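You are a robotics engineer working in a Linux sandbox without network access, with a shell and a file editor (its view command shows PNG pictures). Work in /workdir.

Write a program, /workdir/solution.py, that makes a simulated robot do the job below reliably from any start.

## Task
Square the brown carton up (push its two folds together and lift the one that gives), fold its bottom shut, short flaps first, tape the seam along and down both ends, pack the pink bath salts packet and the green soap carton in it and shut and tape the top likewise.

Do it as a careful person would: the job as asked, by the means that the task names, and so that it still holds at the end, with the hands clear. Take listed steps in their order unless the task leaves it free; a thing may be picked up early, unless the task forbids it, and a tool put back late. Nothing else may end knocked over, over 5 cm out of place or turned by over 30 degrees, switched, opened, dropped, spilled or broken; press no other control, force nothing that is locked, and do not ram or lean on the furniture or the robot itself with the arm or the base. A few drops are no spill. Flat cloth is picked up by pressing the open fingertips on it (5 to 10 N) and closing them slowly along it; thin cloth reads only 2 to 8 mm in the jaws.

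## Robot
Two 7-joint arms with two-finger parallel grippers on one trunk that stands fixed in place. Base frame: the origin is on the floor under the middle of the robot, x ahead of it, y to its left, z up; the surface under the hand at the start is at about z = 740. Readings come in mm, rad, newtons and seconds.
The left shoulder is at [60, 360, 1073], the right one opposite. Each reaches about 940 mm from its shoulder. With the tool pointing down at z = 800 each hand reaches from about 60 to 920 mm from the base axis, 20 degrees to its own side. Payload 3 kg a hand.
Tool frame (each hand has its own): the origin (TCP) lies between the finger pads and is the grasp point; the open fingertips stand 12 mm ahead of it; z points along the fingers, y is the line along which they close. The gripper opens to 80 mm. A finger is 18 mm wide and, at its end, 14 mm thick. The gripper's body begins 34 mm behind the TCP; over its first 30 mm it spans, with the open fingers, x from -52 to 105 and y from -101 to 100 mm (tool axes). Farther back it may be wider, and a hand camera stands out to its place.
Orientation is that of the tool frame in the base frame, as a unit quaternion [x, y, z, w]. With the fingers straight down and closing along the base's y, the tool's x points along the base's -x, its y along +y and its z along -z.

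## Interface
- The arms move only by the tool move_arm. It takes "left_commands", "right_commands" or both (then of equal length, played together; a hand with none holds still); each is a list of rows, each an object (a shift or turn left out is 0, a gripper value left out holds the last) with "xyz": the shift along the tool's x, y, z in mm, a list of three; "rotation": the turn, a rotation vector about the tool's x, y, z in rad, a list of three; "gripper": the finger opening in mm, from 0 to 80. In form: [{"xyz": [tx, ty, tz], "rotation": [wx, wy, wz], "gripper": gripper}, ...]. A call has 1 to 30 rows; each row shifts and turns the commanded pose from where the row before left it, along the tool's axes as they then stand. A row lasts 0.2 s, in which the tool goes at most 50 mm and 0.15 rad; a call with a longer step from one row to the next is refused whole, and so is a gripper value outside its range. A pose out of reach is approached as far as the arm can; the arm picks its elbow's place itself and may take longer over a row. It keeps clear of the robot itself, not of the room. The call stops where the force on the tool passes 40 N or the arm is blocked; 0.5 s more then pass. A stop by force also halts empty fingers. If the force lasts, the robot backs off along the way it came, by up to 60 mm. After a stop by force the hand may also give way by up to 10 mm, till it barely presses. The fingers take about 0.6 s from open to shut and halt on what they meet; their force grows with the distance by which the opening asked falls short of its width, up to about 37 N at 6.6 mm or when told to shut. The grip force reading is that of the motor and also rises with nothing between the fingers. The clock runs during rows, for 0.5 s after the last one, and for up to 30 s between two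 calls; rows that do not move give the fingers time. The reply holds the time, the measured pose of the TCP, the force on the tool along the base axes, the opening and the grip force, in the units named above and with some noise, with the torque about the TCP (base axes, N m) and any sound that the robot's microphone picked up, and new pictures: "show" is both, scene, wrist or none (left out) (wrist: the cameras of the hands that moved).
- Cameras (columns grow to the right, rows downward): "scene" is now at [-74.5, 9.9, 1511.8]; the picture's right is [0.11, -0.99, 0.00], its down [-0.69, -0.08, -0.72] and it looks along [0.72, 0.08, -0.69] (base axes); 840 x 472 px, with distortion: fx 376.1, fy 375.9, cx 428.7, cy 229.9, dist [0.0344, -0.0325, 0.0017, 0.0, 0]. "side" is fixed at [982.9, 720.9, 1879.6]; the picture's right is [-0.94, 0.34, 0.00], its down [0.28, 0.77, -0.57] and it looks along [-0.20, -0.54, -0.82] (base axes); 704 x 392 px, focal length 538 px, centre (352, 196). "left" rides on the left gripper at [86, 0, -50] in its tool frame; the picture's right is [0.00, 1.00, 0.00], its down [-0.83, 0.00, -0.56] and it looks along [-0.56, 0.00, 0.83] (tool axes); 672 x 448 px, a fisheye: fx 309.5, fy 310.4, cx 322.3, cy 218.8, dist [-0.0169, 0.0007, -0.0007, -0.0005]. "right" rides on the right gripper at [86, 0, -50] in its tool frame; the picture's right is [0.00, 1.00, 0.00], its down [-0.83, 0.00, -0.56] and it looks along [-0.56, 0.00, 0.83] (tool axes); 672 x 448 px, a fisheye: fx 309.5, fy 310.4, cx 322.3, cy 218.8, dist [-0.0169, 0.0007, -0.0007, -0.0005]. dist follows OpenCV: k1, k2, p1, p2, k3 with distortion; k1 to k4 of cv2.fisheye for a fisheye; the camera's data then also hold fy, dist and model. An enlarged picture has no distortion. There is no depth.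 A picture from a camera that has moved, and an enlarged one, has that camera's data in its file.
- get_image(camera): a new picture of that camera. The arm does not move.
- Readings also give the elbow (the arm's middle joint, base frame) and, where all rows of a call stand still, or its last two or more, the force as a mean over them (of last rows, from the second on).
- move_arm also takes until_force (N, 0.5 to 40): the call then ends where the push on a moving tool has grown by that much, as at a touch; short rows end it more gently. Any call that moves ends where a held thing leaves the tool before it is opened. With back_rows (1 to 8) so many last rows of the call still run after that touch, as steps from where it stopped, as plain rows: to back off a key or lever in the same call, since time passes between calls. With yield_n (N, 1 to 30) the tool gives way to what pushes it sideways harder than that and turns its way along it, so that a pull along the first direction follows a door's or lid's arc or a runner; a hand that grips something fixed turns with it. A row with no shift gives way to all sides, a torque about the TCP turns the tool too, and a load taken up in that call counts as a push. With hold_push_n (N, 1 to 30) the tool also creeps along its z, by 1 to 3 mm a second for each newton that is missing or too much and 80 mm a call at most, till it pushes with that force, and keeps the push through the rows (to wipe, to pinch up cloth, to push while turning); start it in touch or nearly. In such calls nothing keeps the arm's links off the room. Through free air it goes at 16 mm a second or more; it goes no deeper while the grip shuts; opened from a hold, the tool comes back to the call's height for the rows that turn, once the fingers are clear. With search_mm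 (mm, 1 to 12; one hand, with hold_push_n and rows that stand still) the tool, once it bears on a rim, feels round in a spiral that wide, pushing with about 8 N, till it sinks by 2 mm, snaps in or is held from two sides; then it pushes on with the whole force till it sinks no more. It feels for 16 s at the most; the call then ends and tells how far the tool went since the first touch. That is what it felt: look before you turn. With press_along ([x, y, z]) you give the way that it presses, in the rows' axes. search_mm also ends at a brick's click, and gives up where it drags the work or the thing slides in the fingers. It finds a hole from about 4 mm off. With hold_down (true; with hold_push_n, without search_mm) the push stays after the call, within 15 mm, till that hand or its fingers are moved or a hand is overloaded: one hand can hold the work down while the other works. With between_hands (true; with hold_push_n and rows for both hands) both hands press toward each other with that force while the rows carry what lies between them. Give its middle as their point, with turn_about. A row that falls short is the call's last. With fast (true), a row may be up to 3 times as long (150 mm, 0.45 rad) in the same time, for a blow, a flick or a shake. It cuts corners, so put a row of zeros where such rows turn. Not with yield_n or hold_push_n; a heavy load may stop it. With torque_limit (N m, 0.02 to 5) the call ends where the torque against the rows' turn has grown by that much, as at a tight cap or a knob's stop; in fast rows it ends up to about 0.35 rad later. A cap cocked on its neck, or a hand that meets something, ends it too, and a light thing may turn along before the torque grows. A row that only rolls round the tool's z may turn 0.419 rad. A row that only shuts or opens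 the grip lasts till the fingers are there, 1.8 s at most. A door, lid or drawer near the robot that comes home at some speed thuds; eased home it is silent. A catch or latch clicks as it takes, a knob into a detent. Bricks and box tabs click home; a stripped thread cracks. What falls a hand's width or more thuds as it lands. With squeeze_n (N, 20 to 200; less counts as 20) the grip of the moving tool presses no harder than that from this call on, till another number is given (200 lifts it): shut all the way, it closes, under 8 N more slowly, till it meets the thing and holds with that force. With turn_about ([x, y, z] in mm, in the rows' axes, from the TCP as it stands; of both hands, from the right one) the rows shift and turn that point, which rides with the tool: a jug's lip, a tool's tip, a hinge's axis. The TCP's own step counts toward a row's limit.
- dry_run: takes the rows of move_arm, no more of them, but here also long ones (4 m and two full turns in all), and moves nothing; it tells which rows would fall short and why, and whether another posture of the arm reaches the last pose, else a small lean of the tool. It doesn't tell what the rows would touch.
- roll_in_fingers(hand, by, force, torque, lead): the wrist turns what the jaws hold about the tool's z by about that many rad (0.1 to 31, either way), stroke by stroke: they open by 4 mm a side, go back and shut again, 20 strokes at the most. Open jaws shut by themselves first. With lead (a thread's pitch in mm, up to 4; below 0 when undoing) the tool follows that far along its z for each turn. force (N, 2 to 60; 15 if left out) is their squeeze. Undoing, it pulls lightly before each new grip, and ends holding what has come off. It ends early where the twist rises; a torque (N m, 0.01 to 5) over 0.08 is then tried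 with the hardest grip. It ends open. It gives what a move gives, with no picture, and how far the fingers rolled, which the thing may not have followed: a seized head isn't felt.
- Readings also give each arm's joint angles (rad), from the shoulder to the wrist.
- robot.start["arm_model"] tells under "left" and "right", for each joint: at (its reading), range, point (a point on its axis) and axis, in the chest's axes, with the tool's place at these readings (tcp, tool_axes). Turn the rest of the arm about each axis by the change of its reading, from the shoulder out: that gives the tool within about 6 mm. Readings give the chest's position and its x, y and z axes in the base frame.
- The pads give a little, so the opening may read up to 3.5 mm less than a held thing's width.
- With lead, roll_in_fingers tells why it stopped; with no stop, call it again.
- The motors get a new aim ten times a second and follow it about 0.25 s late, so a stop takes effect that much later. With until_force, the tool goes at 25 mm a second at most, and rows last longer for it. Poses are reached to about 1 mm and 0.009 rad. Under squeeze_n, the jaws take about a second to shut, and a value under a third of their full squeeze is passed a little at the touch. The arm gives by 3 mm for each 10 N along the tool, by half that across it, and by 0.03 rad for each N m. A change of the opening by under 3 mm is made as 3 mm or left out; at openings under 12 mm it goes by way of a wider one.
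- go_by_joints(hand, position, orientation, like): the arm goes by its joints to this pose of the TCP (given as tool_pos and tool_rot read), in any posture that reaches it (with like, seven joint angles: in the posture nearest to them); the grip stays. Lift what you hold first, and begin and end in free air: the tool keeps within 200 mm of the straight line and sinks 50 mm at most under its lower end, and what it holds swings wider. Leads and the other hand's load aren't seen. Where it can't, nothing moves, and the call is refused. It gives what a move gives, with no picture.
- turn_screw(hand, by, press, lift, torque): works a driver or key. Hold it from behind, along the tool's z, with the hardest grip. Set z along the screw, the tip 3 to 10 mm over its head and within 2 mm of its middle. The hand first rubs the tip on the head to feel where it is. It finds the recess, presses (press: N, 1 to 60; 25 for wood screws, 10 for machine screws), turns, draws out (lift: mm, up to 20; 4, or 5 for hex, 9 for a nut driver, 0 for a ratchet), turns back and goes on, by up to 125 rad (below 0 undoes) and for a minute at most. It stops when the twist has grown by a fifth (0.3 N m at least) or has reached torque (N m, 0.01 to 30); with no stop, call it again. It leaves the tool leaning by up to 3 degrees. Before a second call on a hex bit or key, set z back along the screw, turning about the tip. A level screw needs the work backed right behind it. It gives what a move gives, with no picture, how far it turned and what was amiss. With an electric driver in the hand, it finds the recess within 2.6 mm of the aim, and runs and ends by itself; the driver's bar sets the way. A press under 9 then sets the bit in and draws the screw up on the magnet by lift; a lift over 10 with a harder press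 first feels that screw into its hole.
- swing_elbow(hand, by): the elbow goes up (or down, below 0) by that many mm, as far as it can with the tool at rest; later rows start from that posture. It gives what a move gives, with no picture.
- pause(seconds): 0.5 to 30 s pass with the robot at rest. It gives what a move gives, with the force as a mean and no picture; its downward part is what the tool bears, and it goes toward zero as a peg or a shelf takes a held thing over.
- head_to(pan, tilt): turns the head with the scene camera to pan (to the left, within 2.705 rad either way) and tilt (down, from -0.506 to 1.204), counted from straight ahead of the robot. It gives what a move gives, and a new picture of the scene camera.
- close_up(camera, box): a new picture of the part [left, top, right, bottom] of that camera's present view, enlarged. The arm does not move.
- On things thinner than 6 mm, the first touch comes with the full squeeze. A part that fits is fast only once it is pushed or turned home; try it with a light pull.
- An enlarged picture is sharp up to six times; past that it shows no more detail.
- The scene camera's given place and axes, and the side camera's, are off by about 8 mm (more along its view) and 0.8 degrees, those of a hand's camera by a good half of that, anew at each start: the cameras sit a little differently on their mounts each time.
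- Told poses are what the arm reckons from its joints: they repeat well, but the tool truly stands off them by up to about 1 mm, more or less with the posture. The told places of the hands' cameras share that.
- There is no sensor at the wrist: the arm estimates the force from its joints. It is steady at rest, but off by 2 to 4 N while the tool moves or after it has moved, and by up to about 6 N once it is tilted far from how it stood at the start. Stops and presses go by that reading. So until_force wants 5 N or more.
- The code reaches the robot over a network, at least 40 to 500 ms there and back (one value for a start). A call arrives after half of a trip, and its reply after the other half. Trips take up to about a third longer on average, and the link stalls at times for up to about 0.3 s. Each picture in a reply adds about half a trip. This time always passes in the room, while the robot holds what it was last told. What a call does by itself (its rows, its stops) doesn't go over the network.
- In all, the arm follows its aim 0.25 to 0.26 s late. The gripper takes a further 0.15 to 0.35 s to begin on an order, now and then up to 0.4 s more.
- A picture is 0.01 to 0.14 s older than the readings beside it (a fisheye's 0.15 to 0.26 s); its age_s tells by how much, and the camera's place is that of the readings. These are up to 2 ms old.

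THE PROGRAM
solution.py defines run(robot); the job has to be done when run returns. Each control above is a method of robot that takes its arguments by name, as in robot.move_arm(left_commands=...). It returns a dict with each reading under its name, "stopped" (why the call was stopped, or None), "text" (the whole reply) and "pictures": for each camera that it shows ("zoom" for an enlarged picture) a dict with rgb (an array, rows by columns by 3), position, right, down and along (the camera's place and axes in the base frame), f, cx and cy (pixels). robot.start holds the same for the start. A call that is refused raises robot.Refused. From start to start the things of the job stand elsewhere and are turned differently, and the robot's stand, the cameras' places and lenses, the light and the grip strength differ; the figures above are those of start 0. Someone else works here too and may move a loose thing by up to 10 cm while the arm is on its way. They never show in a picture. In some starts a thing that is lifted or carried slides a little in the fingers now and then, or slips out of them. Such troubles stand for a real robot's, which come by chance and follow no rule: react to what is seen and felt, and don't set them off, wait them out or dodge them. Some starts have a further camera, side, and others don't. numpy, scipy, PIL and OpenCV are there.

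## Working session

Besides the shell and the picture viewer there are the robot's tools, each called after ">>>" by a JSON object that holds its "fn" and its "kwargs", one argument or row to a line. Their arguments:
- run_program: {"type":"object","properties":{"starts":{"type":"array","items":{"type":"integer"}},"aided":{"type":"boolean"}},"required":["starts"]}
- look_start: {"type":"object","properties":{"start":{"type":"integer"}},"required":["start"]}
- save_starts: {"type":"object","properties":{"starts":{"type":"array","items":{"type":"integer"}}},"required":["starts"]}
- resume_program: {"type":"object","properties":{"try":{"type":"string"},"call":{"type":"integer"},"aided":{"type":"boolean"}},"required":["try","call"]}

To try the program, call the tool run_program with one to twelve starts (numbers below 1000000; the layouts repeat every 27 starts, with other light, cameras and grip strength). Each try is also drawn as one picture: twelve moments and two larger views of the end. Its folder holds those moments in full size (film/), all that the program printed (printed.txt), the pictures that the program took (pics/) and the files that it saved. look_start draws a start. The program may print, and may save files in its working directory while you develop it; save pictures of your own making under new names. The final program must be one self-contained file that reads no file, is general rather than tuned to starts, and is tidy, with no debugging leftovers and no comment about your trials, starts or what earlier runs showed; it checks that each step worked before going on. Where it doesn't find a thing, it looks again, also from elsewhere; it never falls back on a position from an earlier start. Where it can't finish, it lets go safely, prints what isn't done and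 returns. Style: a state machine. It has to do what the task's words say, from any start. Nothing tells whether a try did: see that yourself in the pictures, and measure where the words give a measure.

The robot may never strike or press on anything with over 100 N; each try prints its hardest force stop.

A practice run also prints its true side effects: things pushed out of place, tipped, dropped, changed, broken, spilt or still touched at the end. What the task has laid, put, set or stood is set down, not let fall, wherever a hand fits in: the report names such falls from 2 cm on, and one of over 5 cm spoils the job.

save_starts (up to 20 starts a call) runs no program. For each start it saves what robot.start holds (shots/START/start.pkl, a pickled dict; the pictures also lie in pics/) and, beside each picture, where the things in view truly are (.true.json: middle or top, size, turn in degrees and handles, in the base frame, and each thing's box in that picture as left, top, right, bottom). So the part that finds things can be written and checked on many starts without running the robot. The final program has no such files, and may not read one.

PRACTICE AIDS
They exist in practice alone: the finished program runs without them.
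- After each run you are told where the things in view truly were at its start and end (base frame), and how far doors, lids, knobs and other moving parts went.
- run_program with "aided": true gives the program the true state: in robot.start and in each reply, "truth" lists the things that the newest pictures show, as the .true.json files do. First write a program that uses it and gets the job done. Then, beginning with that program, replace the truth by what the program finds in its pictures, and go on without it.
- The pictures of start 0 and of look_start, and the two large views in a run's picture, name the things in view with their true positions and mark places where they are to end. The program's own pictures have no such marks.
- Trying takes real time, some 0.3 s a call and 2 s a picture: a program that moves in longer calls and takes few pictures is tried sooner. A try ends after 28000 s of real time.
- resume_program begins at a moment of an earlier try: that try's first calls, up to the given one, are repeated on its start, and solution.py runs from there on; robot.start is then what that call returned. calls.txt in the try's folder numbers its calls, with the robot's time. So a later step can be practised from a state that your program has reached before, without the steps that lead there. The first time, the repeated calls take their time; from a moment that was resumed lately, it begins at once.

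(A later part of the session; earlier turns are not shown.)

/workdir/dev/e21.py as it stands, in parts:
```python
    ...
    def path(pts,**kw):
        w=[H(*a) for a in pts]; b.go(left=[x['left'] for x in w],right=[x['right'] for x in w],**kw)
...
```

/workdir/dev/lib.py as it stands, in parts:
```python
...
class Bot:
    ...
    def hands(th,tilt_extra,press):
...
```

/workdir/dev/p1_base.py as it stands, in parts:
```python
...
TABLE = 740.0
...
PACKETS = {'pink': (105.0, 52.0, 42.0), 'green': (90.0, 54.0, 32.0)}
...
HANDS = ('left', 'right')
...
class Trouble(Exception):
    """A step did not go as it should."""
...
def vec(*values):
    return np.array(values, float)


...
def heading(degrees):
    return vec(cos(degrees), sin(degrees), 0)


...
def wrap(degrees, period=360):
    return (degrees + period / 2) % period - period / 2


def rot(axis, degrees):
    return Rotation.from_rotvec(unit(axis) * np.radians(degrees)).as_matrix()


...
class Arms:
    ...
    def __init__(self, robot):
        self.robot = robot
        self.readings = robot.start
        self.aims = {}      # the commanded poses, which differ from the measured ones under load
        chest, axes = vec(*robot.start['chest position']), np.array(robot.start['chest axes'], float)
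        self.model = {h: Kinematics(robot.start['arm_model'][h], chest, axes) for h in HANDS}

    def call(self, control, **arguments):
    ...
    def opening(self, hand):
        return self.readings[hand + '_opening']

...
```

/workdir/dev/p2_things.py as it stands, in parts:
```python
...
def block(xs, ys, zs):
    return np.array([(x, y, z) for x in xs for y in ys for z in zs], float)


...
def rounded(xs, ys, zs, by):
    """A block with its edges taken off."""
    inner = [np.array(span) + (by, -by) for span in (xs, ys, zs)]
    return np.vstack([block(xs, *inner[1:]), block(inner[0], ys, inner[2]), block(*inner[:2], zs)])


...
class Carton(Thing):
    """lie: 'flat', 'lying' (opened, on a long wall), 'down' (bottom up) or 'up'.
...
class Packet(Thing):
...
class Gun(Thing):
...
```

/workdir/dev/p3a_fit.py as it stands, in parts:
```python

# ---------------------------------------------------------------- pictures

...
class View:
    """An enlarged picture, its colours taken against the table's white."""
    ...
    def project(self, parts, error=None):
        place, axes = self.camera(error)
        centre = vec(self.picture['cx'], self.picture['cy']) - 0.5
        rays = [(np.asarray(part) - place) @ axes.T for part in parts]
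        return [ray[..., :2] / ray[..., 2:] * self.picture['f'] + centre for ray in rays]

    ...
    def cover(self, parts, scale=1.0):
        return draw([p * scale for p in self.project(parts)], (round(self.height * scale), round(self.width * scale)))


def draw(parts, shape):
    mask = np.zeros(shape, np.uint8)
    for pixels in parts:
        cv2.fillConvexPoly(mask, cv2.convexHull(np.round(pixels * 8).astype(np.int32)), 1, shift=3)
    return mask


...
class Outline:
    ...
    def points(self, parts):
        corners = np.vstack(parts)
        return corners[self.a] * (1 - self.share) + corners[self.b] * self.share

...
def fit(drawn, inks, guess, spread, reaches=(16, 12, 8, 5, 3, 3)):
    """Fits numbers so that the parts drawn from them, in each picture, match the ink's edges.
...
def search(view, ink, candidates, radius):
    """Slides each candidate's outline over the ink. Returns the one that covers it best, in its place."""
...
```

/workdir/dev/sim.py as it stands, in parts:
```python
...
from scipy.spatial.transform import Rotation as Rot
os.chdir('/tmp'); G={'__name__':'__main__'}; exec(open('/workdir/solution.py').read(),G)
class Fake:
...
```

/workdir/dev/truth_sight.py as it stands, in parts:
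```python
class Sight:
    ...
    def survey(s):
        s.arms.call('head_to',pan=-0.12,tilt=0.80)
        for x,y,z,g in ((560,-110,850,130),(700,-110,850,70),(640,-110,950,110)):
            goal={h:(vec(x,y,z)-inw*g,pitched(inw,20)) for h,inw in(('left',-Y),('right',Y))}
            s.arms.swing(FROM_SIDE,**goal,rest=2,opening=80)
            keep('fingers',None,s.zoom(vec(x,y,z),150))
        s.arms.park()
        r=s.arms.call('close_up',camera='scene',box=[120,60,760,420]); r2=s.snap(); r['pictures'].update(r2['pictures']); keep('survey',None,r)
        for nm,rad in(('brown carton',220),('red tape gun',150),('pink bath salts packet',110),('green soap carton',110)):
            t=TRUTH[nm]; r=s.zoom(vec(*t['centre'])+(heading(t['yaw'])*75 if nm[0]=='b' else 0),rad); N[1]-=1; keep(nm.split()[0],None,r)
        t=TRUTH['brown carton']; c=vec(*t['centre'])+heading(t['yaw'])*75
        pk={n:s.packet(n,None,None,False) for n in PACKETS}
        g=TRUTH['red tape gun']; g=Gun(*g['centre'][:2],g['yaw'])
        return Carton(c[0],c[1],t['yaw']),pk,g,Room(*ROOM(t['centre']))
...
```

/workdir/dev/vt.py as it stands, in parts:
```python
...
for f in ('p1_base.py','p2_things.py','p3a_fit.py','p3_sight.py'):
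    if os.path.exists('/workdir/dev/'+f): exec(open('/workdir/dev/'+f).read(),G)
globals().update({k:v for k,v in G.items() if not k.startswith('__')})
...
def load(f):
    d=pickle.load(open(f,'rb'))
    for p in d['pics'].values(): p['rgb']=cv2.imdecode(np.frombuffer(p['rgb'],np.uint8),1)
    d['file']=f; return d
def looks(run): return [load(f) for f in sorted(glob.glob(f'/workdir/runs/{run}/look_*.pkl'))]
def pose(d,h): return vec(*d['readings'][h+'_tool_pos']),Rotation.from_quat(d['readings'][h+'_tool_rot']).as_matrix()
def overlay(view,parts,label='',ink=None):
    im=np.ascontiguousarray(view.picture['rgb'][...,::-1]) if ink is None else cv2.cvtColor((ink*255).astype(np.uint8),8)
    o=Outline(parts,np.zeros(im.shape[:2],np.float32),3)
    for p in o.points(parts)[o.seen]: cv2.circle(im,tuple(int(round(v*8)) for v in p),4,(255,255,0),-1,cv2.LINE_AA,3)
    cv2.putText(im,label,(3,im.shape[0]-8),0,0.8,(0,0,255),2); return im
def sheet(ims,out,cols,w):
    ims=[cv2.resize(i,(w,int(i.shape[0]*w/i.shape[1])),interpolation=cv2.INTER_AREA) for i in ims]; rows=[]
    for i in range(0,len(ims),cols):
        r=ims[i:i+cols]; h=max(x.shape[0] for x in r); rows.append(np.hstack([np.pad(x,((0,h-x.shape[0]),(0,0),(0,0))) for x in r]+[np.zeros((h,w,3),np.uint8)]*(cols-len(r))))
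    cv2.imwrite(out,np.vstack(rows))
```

View /tmp/m.png

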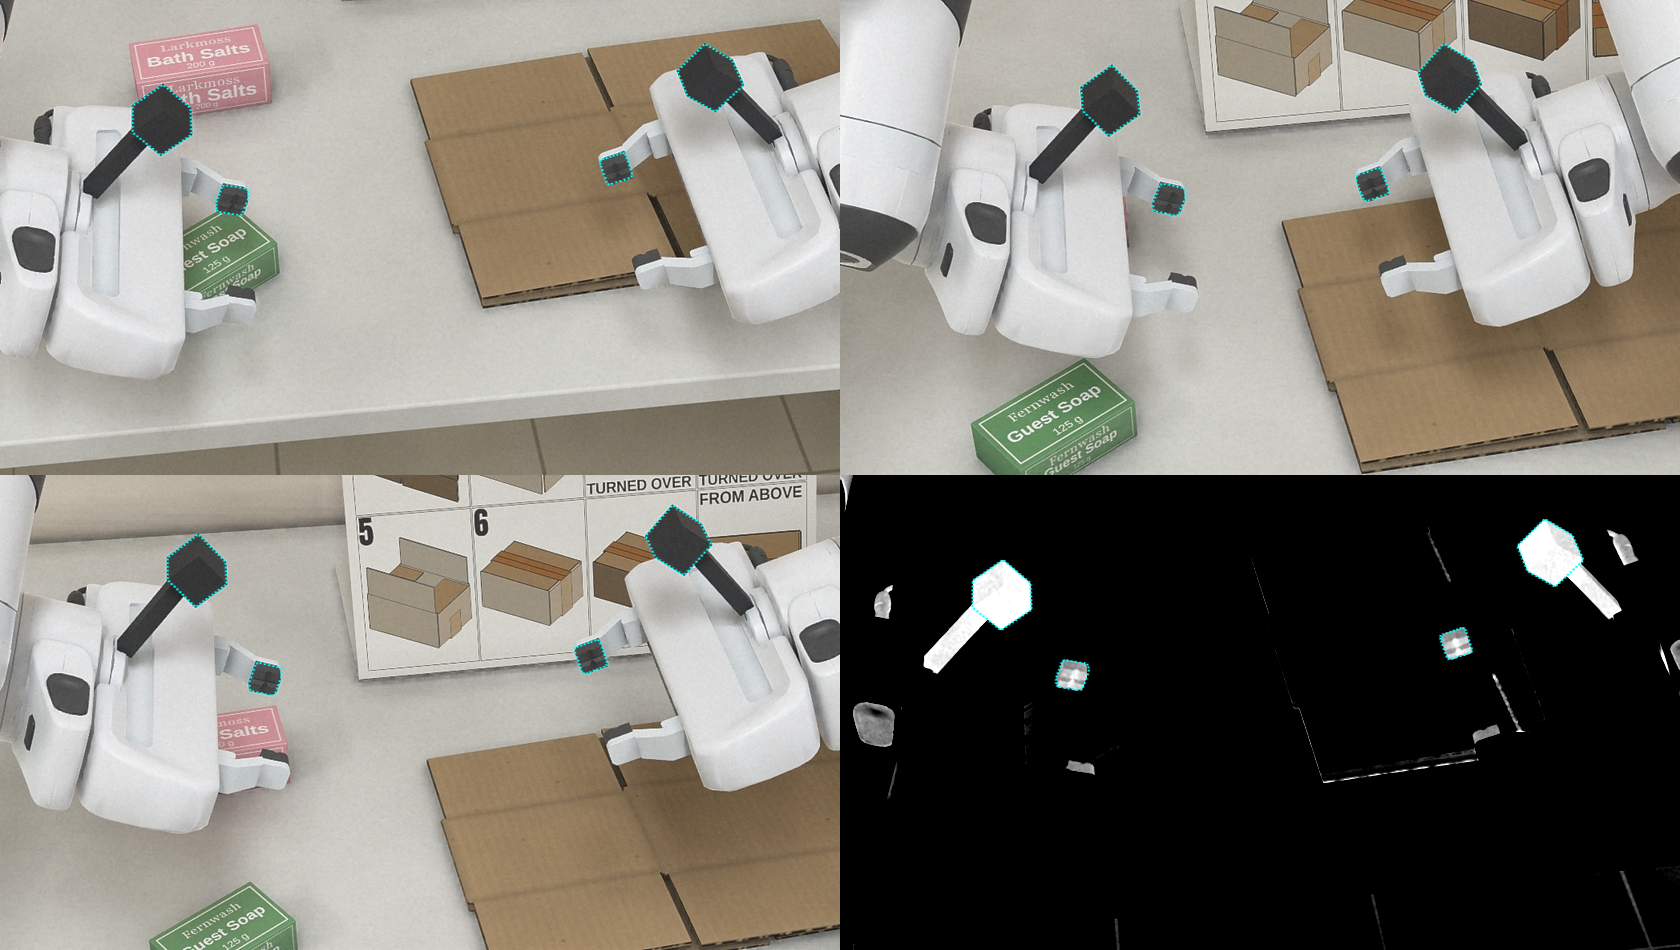

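```bash
cd /workdir/dev; cat > p3_sight.py <<'E'


class Sight:
    """Finds things with the head camera, which is first put right by looking at the hands."""

    # Black parts of a hand, in the tool's frame: its camera's housing and a finger pad at full opening.
    HOUSING = block(*[(-11.6, 11.6)] * 3) @ rot(Y, -34).T + vec(93.3, 0, -66.1)
    PAD = rounded((-9.2, 9.2), (39.2, 48.0), (-5.6, 11.9), 1.5)

    def __init__(self, arms):
        self.arms = arms
        self.head = self.white = None
        self.error = np.zeros(6)

    def turn_head(self, pan):
        picture = self.arms.call('head_to', pan=pan, tilt=0.8)['pictures']['scene']
        self.head = {k: picture[k] for k in ('position', 'right', 'down', 'along', 'f', 'cx', 'cy')}
        self.head['rgb'] = np.zeros_like(picture['rgb'])
        if self.white is None:
            spots = block(np.arange(600, 820, 10), np.arange(-500, 300, 10), (TABLE,))
            columns, rows = View(picture, 1).project([spots])[0].astype(int).T
            colours = picture['rgb'][rows, columns]
            order = np.argsort(colours[:, 2])
            self.white = np.median(colours[order[len(order) * 6 // 10:len(order) * 9 // 10]], axis=0)

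    def view(self, points, margin):
        """An enlarged picture that holds these points, with a margin in mm."""
        head = View(self.head, 1)
        pixels = head.project([points])[0]
        margin = margin * self.head['f'] / np.linalg.norm(points.mean(axis=0) - self.head['position'])
        low, high = pixels.min(axis=0) - margin, pixels.max(axis=0) + margin
        half = np.maximum((high - low) / 2, (70, 40))
        half = np.maximum(half, half[::-1] * (1.2, 0.4))
        box = np.clip([(low + high) / 2 - half, (low + high) / 2 + half], 0, (head.width, head.height))
        reply = self.arms.call('close_up', camera='scene', box=[int(v) for v in box.ravel()])
        return View(reply['pictures']['zoom'], self.white, self.error)

    def overview(self):
        return self.view(block((430, 1000), (-800, 560), (TABLE,)), 30)

    def marks(self):
        """The black parts of both hands that face the head, as the hands now stand."""
        marks = []
        for hand in HANDS:
            place, axes = self.arms.pose(hand)
            marks += [self.HOUSING @ axes.T + place, self.PAD * (1, np.sign(axes[0, 1]), 1) @ axes.T + place]
        return marks

    def calibrate(self, shots):
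        """Fits how the head camera sits on its mount, from (view, marks) pairs."""
        inks = [view.ink('black') for view, _ in shots]

        def drawn(error):
            return [view.project(marks, error) for view, marks in shots]

        reach = 110
        scores = sum(cv2.matchTemplate(np.pad(ink * 2 - 1, reach, constant_values=-1).astype(np.float32),
                                       draw(parts, ink.shape).astype(np.float32), cv2.TM_CCORR)
                     for ink, parts in zip(inks, drawn(np.zeros(6))))
        down, right = np.array(np.unravel_index(np.argmax(scores), scores.shape)) - reach
        picture = shots[0][0].picture
        turn = np.degrees(down * picture['right'] - right * picture['down']) / picture['f']
        error, quality = fit(drawn, inks, (0, 0, 0, *turn), (8, 8, 8, 1, 1, 1))
        if quality < 0.6:
            raise Trouble('the hands were not recognised in the pictures')
        self.error = error

    @staticmethod
    def refine(view, ink, thing, **spreads):
        """Fits a thing's place, and further fields given with their uncertainty. Returns it and the match."""
        spreads = {'x': 10, 'y': 10, 'yaw': 6, **spreads}
        sizes = [np.size(getattr(thing, name)) for name in spreads]

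        def built(numbers):
            values = np.split(numbers, np.cumsum(sizes)[:-1])
            return replace(thing, **{name: tuple(v) if len(v) > 1 else v[0] for name, v in zip(spreads, values)})

        numbers, quality = fit(lambda n: [view.project(built(n).parts())], [ink],
                               np.hstack([getattr(thing, name) for name in spreads]),
                               np.repeat(list(spreads.values()), sizes))
        return built(numbers), quality

    def match_carton(self, view, expected):
        ink = view.ink('carton')
        corners = (30, 50, 70, 90, 110) if expected.lie == 'lying' else (90,)
        carton = search(view, ink, [replace(expected, yaw=expected.yaw + turn, corner=corner)
                                    for turn in range(-24, 25, 6) for corner in corners], 130)
        carton = search(view, ink, [replace(carton, yaw=carton.yaw + turn) for turn in (-3, 0, 3)], 15)
        if carton.lie == 'flat':
            return self.refine(view, ink, carton)
        if carton.lie == 'lying':
            return self.refine(view, ink, carton, corner=10)
        carton, _ = self.refine(view, ink, carton, corner=2, long=10, short=10)
        votes = cv2.resize(ink, None, fx=0.5, fy=0.5, interpolation=cv2.INTER_AREA) * 2 - 1
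        per_degree = (view.picture['f'] / 2000) ** 2 * 2
        for pair in ('long', 'short'):
            for i in (0, 1):
                def bent(angle):
                    return replace(carton, **{pair: tuple(angle if k == i else a for k, a in enumerate(getattr(carton, pair)))})

                likely = getattr(expected, pair)[i]
                carton = bent(max((likely, *range(-40, 91, 5)), key=lambda angle: (
                    (view.cover(bent(angle).parts(), 0.5) * votes).sum() - per_degree * abs(angle - likely))))
        return self.refine(view, ink, carton, corner=2, long=5, short=5)

    def match_gun(self, view, expected):
        ink = view.ink('gun')
        gun = search(view, ink, [replace(expected, yaw=expected.yaw + turn) for turn in range(-30, 31, 6)], 130)
        return self.refine(view, ink, gun)

    def match_packet(self, view, name, expected):
        ink = view.ink(name)
        ink = cv2.morphologyEx(ink, cv2.MORPH_CLOSE, np.ones((7, 7)))       # over the white print
        packet = search(view, ink, [replace(expected, yaw=expected.yaw + turn) for turn in range(-90, 90, 10)], 130)
        return self.refine(view, ink, packet)
E
cat > /tmp/c2.py <<'E'
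import sys,time; sys.path.insert(0,'/workdir/dev')
from vt import *
class A: pass
def setup(run):
    L=looks(run); a=A(); S=Sight(a); sv=next(d for d in L if d['kind']=='survey')
    a.call=lambda *x,**k:{'pictures':sv['pics']}; S.turn_head(0); shots=[]
    for d in L:
        if d['kind']=='fingers':
            a.pose=lambda h:pose(d,h); shots.append((View(d['pics']['zoom'],S.white),S.marks()))
    t=time.time(); S.calibrate(shots); print(run,S.white,S.error,'%.1fs'%(time.time()-t)); return S,L,sv
def F(c): return '%.1f %.1f y%.1f'%(c.x,c.y,c.yaw)+(' %s c%.1f L%s S%s'%(c.lie,c.corner,np.round(c.long),np.round(c.short)) if isinstance(c,Carton) else '')
if __name__=='__main__':
  ims=[]
  for run in sys.argv[1:]:
    S,L,sv=setup(run); T=sv['truth']
    for d in L:
        if 'zoom' not in d['pics'] or d['kind'] in('fingers','survey','held'): continue
        v=View(d['pics']['zoom'],S.white,S.error); t0=time.time()
        if d['kind']=='brown': t=T['brown carton']; c=vec(*t['centre'])+heading(t['yaw'])*75; true=Carton(c[0],c[1],t['yaw']); r,q=S.match_carton(v,replace(true,x=true.x+30,y=true.y-20,yaw=true.yaw+10))
        elif d['kind']=='red': t=T['red tape gun']; true=Gun(*t['centre'][:2],t['yaw']); r,q=S.match_gun(v,replace(true,x=true.x+30,yaw=true.yaw+10))
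        elif d['kind'] in PACKETS: t=next(t for n,t in T.items() if n.startswith(d['kind'])); true=Packet(*t['centre'][:2],t['yaw'],PACKETS[d['kind']]); r,q=S.match_packet(v,d['kind'],replace(true,x=true.x+30,yaw=true.yaw+13))
        else: true=Carton(**d['true']); r,q=S.match_carton(v,Carton(**d['e'][1]))
        print(d['file'][-7:-4],d['kind'][:5],'d %.1f %.1f %.1f'%(r.x-true.x,r.y-true.y,wrap(r.yaw-true.yaw,180)),'q%.2f'%q,F(r).split(' ',3)[-1] if isinstance(r,Carton) else '','|',F(true).split(' ',4)[-1] if isinstance(r,Carton) else '','%.1fs'%(time.time()-t0))
        ims.append(overlay(v,v.project(r.parts()),d['file'][-7:-4]))
  pickle.dump(ims,open('/tmp/ims.pkl','wb'))
E
python3 /tmp/c2.py 044_start1 044_start8
```

```text
044_start1 [202. 199. 189.] [-4.86  0.66  3.45 -0.05 -0.14  0.21] 0.1s
012 brown d -2.3 0.4 -0.9 q0.72 flat c90.0 L[0. 0.] S[0. 0.] | c90.0 L[0. 0.] S[0. 0.] 0.1s
013 red d 0.6 0.8 0.5 q0.44  |  0.1s
014 pink d -1.1 0.3 -0.1 q1.00  |  0.1s
015 green d -0.9 -0.1 1.9 q0.74  |  0.1s
044 carto d -2.4 0.5 -0.8 q0.72 flat c90.0 L[0. 0.] S[0. 0.] | c90.0 L[0. 0.] S[0. 0.] 0.1s
053 carto d -2.2 0.9 -1.0 q0.72 flat c90.0 L[0. 0.] S[0. 0.] | c90.0 L[0. 0.] S[0. 0.] 0.1s
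069 carto d 0.5 -6.4 0.2 q0.75 lying c85.7 L[0. 0.] S[0. 0.] | c90.0 L[0. 0.] S[0. 0.] 0.1s
079 carto d 2.3 -1.4 0.2 q0.91 down c88.8 L[0. 2.] S[-0.  1.] | c90.0 L[0. 0.] S[0. 0.] 0.1s
088 carto d 1.7 -1.0 0.1 q0.91 down c89.2 L[-1.  2.] S[85. 85.] | c90.0 L[0. 0.] S[85 85] 0.1s
097 carto d 3.3 -0.7 0.2 q0.73 down c87.0 L[46.  0.] S[85. 85.] | c90.0 L[0. 0.] S[85 85] 0.1s
105 carto d 2.9 -1.0 0.4 q0.88 down c86.7 L[45. 43.] S[85. 85.] | c90.0 L[47 47] S[85 85] 0.1s
118 carto d -0.0 0.1 0.4 q0.88 down c86.7 L[45. 43.] S[85. 85.] | c87.7 L[44. 44.] S[88. 88.] 0.1s
130 carto d 204.8 -32.1 21.4 q0.24 down c89.7 L[44. 44.] S[88. 88.] | c87.7 L[90. 90.] S[90. 90.] 0.1s
148 carto d 5.2 -0.7 -0.2 q0.83 down c85.2 L[51. 85.] S[90. 90.] | c90.0 L[90 90] S[90 90] 0.1s
159 carto d 0.3 -0.1 0.4 q0.77 up c92.1 L[0. 2.] S[  0. -25.] | c90.0 L[0. 0.] S[0. 0.] 0.1s
166 carto d 0.8 0.6 0.0 q0.73 up c92.6 L[-26. -25.] S[  0. -24.] | c90.0 L[-27 -27] S[0. 0.] 0.1s
176 carto d 1.3 1.0 -0.3 q0.76 up c92.2 L[-14. -34.] S[-0.  1.] | c90.0 L[-27 -27] S[0. 0.] 0.1s
183 carto d 1.0 2.9 0.6 q0.78 up c92.3 L[-28. -25.] S[-9. -8.] | c90.0 L[-27 -27] S[-12 -12] 0.1s
193 carto d 0.8 -0.4 0.5 q0.76 up c92.2 L[-27. -39.] S[-10.  -8.] | c87.7 L[-26. -26.] S[ -9. -10.] 0.1s
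210 carto d 0.8 -0.4 0.5 q0.75 up c92.2 L[-27. -39.] S[-10.  -8.] | c87.7 L[-26. -26.] S[ -9. -10.] 0.1s
219 carto d 1.1 2.7 0.6 q0.75 up c92.2 L[-27. -34.] S[-10.  -8.] | c90.0 L[-26. -26.] S[ -9. -10.] 0.1s
228 carto d 1.4 3.6 0.5 q0.67 up c91.5 L[-26. -39.] S[85. 85.] | c90.0 L[-26. -26.] S[85 85] 0.1s
238 carto d 0.9 0.4 -0.3 q0.65 up c93.2 L[-26. -25.] S[85. 85.] | c90.0 L[-26. -26.] S[85 85] 0.1s
246 carto d 0.3 -1.6 0.2 q0.68 up c91.8 L[47. 41.] S[85. 85.] | c90.0 L[47 47] S[85 85] 0.1s
259 carto d 2.4 -2.3 0.2 q0.65 up c91.8 L[47. 41.] S[85. 85.] | c88.4 L[44. 43.] S[88. 88.] 0.1s
271 carto d 97.3 -36.5 -0.2 q0.34 up c89.2 L[50. 70.] S[88. 49.] | c88.4 L[90. 90.] S[90. 90.] 0.1s
289 carto d 1.7 -0.3 0.6 q0.80 up c91.2 L[90. 90.] S[90. 90.] | c90.0 L[90 90] S[90 90] 0.1s
044_start8 [202. 201. 194.] [-3.22  2.8   3.44  0.17  0.23  0.48] 0.1s
013 brown d -2.9 0.4 -0.4 q0.77 flat c90.0 L[0. 0.] S[0. 0.] | c90.0 L[0. 0.] S[0. 0.] 0.1sTraceback (most recent call last):
  File "/tmp/c2.py", line 20, in <module>
    elif d['kind']=='red': t=T['red tape gun']; true=Gun(*t['centre'][:2],t['yaw']); r,q=S.match_gun(v,replace(true,x=true.x+30,yaw=true.yaw+10))
                             ~^^^^^^^^^^^^^^^^
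KeyError: 'red tape gun'
```

```bash
cd /workdir/dev; python3 /tmp/c2.py 044_start1 >/dev/null; python3 - <<'E'
import sys; sys.path.insert(0,'/workdir/dev')
from vt import *
ims=pickle.load(open('/tmp/ims.pkl','rb')); sheet([ims[i] for i in (0,1,6,7,13,18)],'/tmp/m.png',2,840)
E
```

```text
(no output)
```

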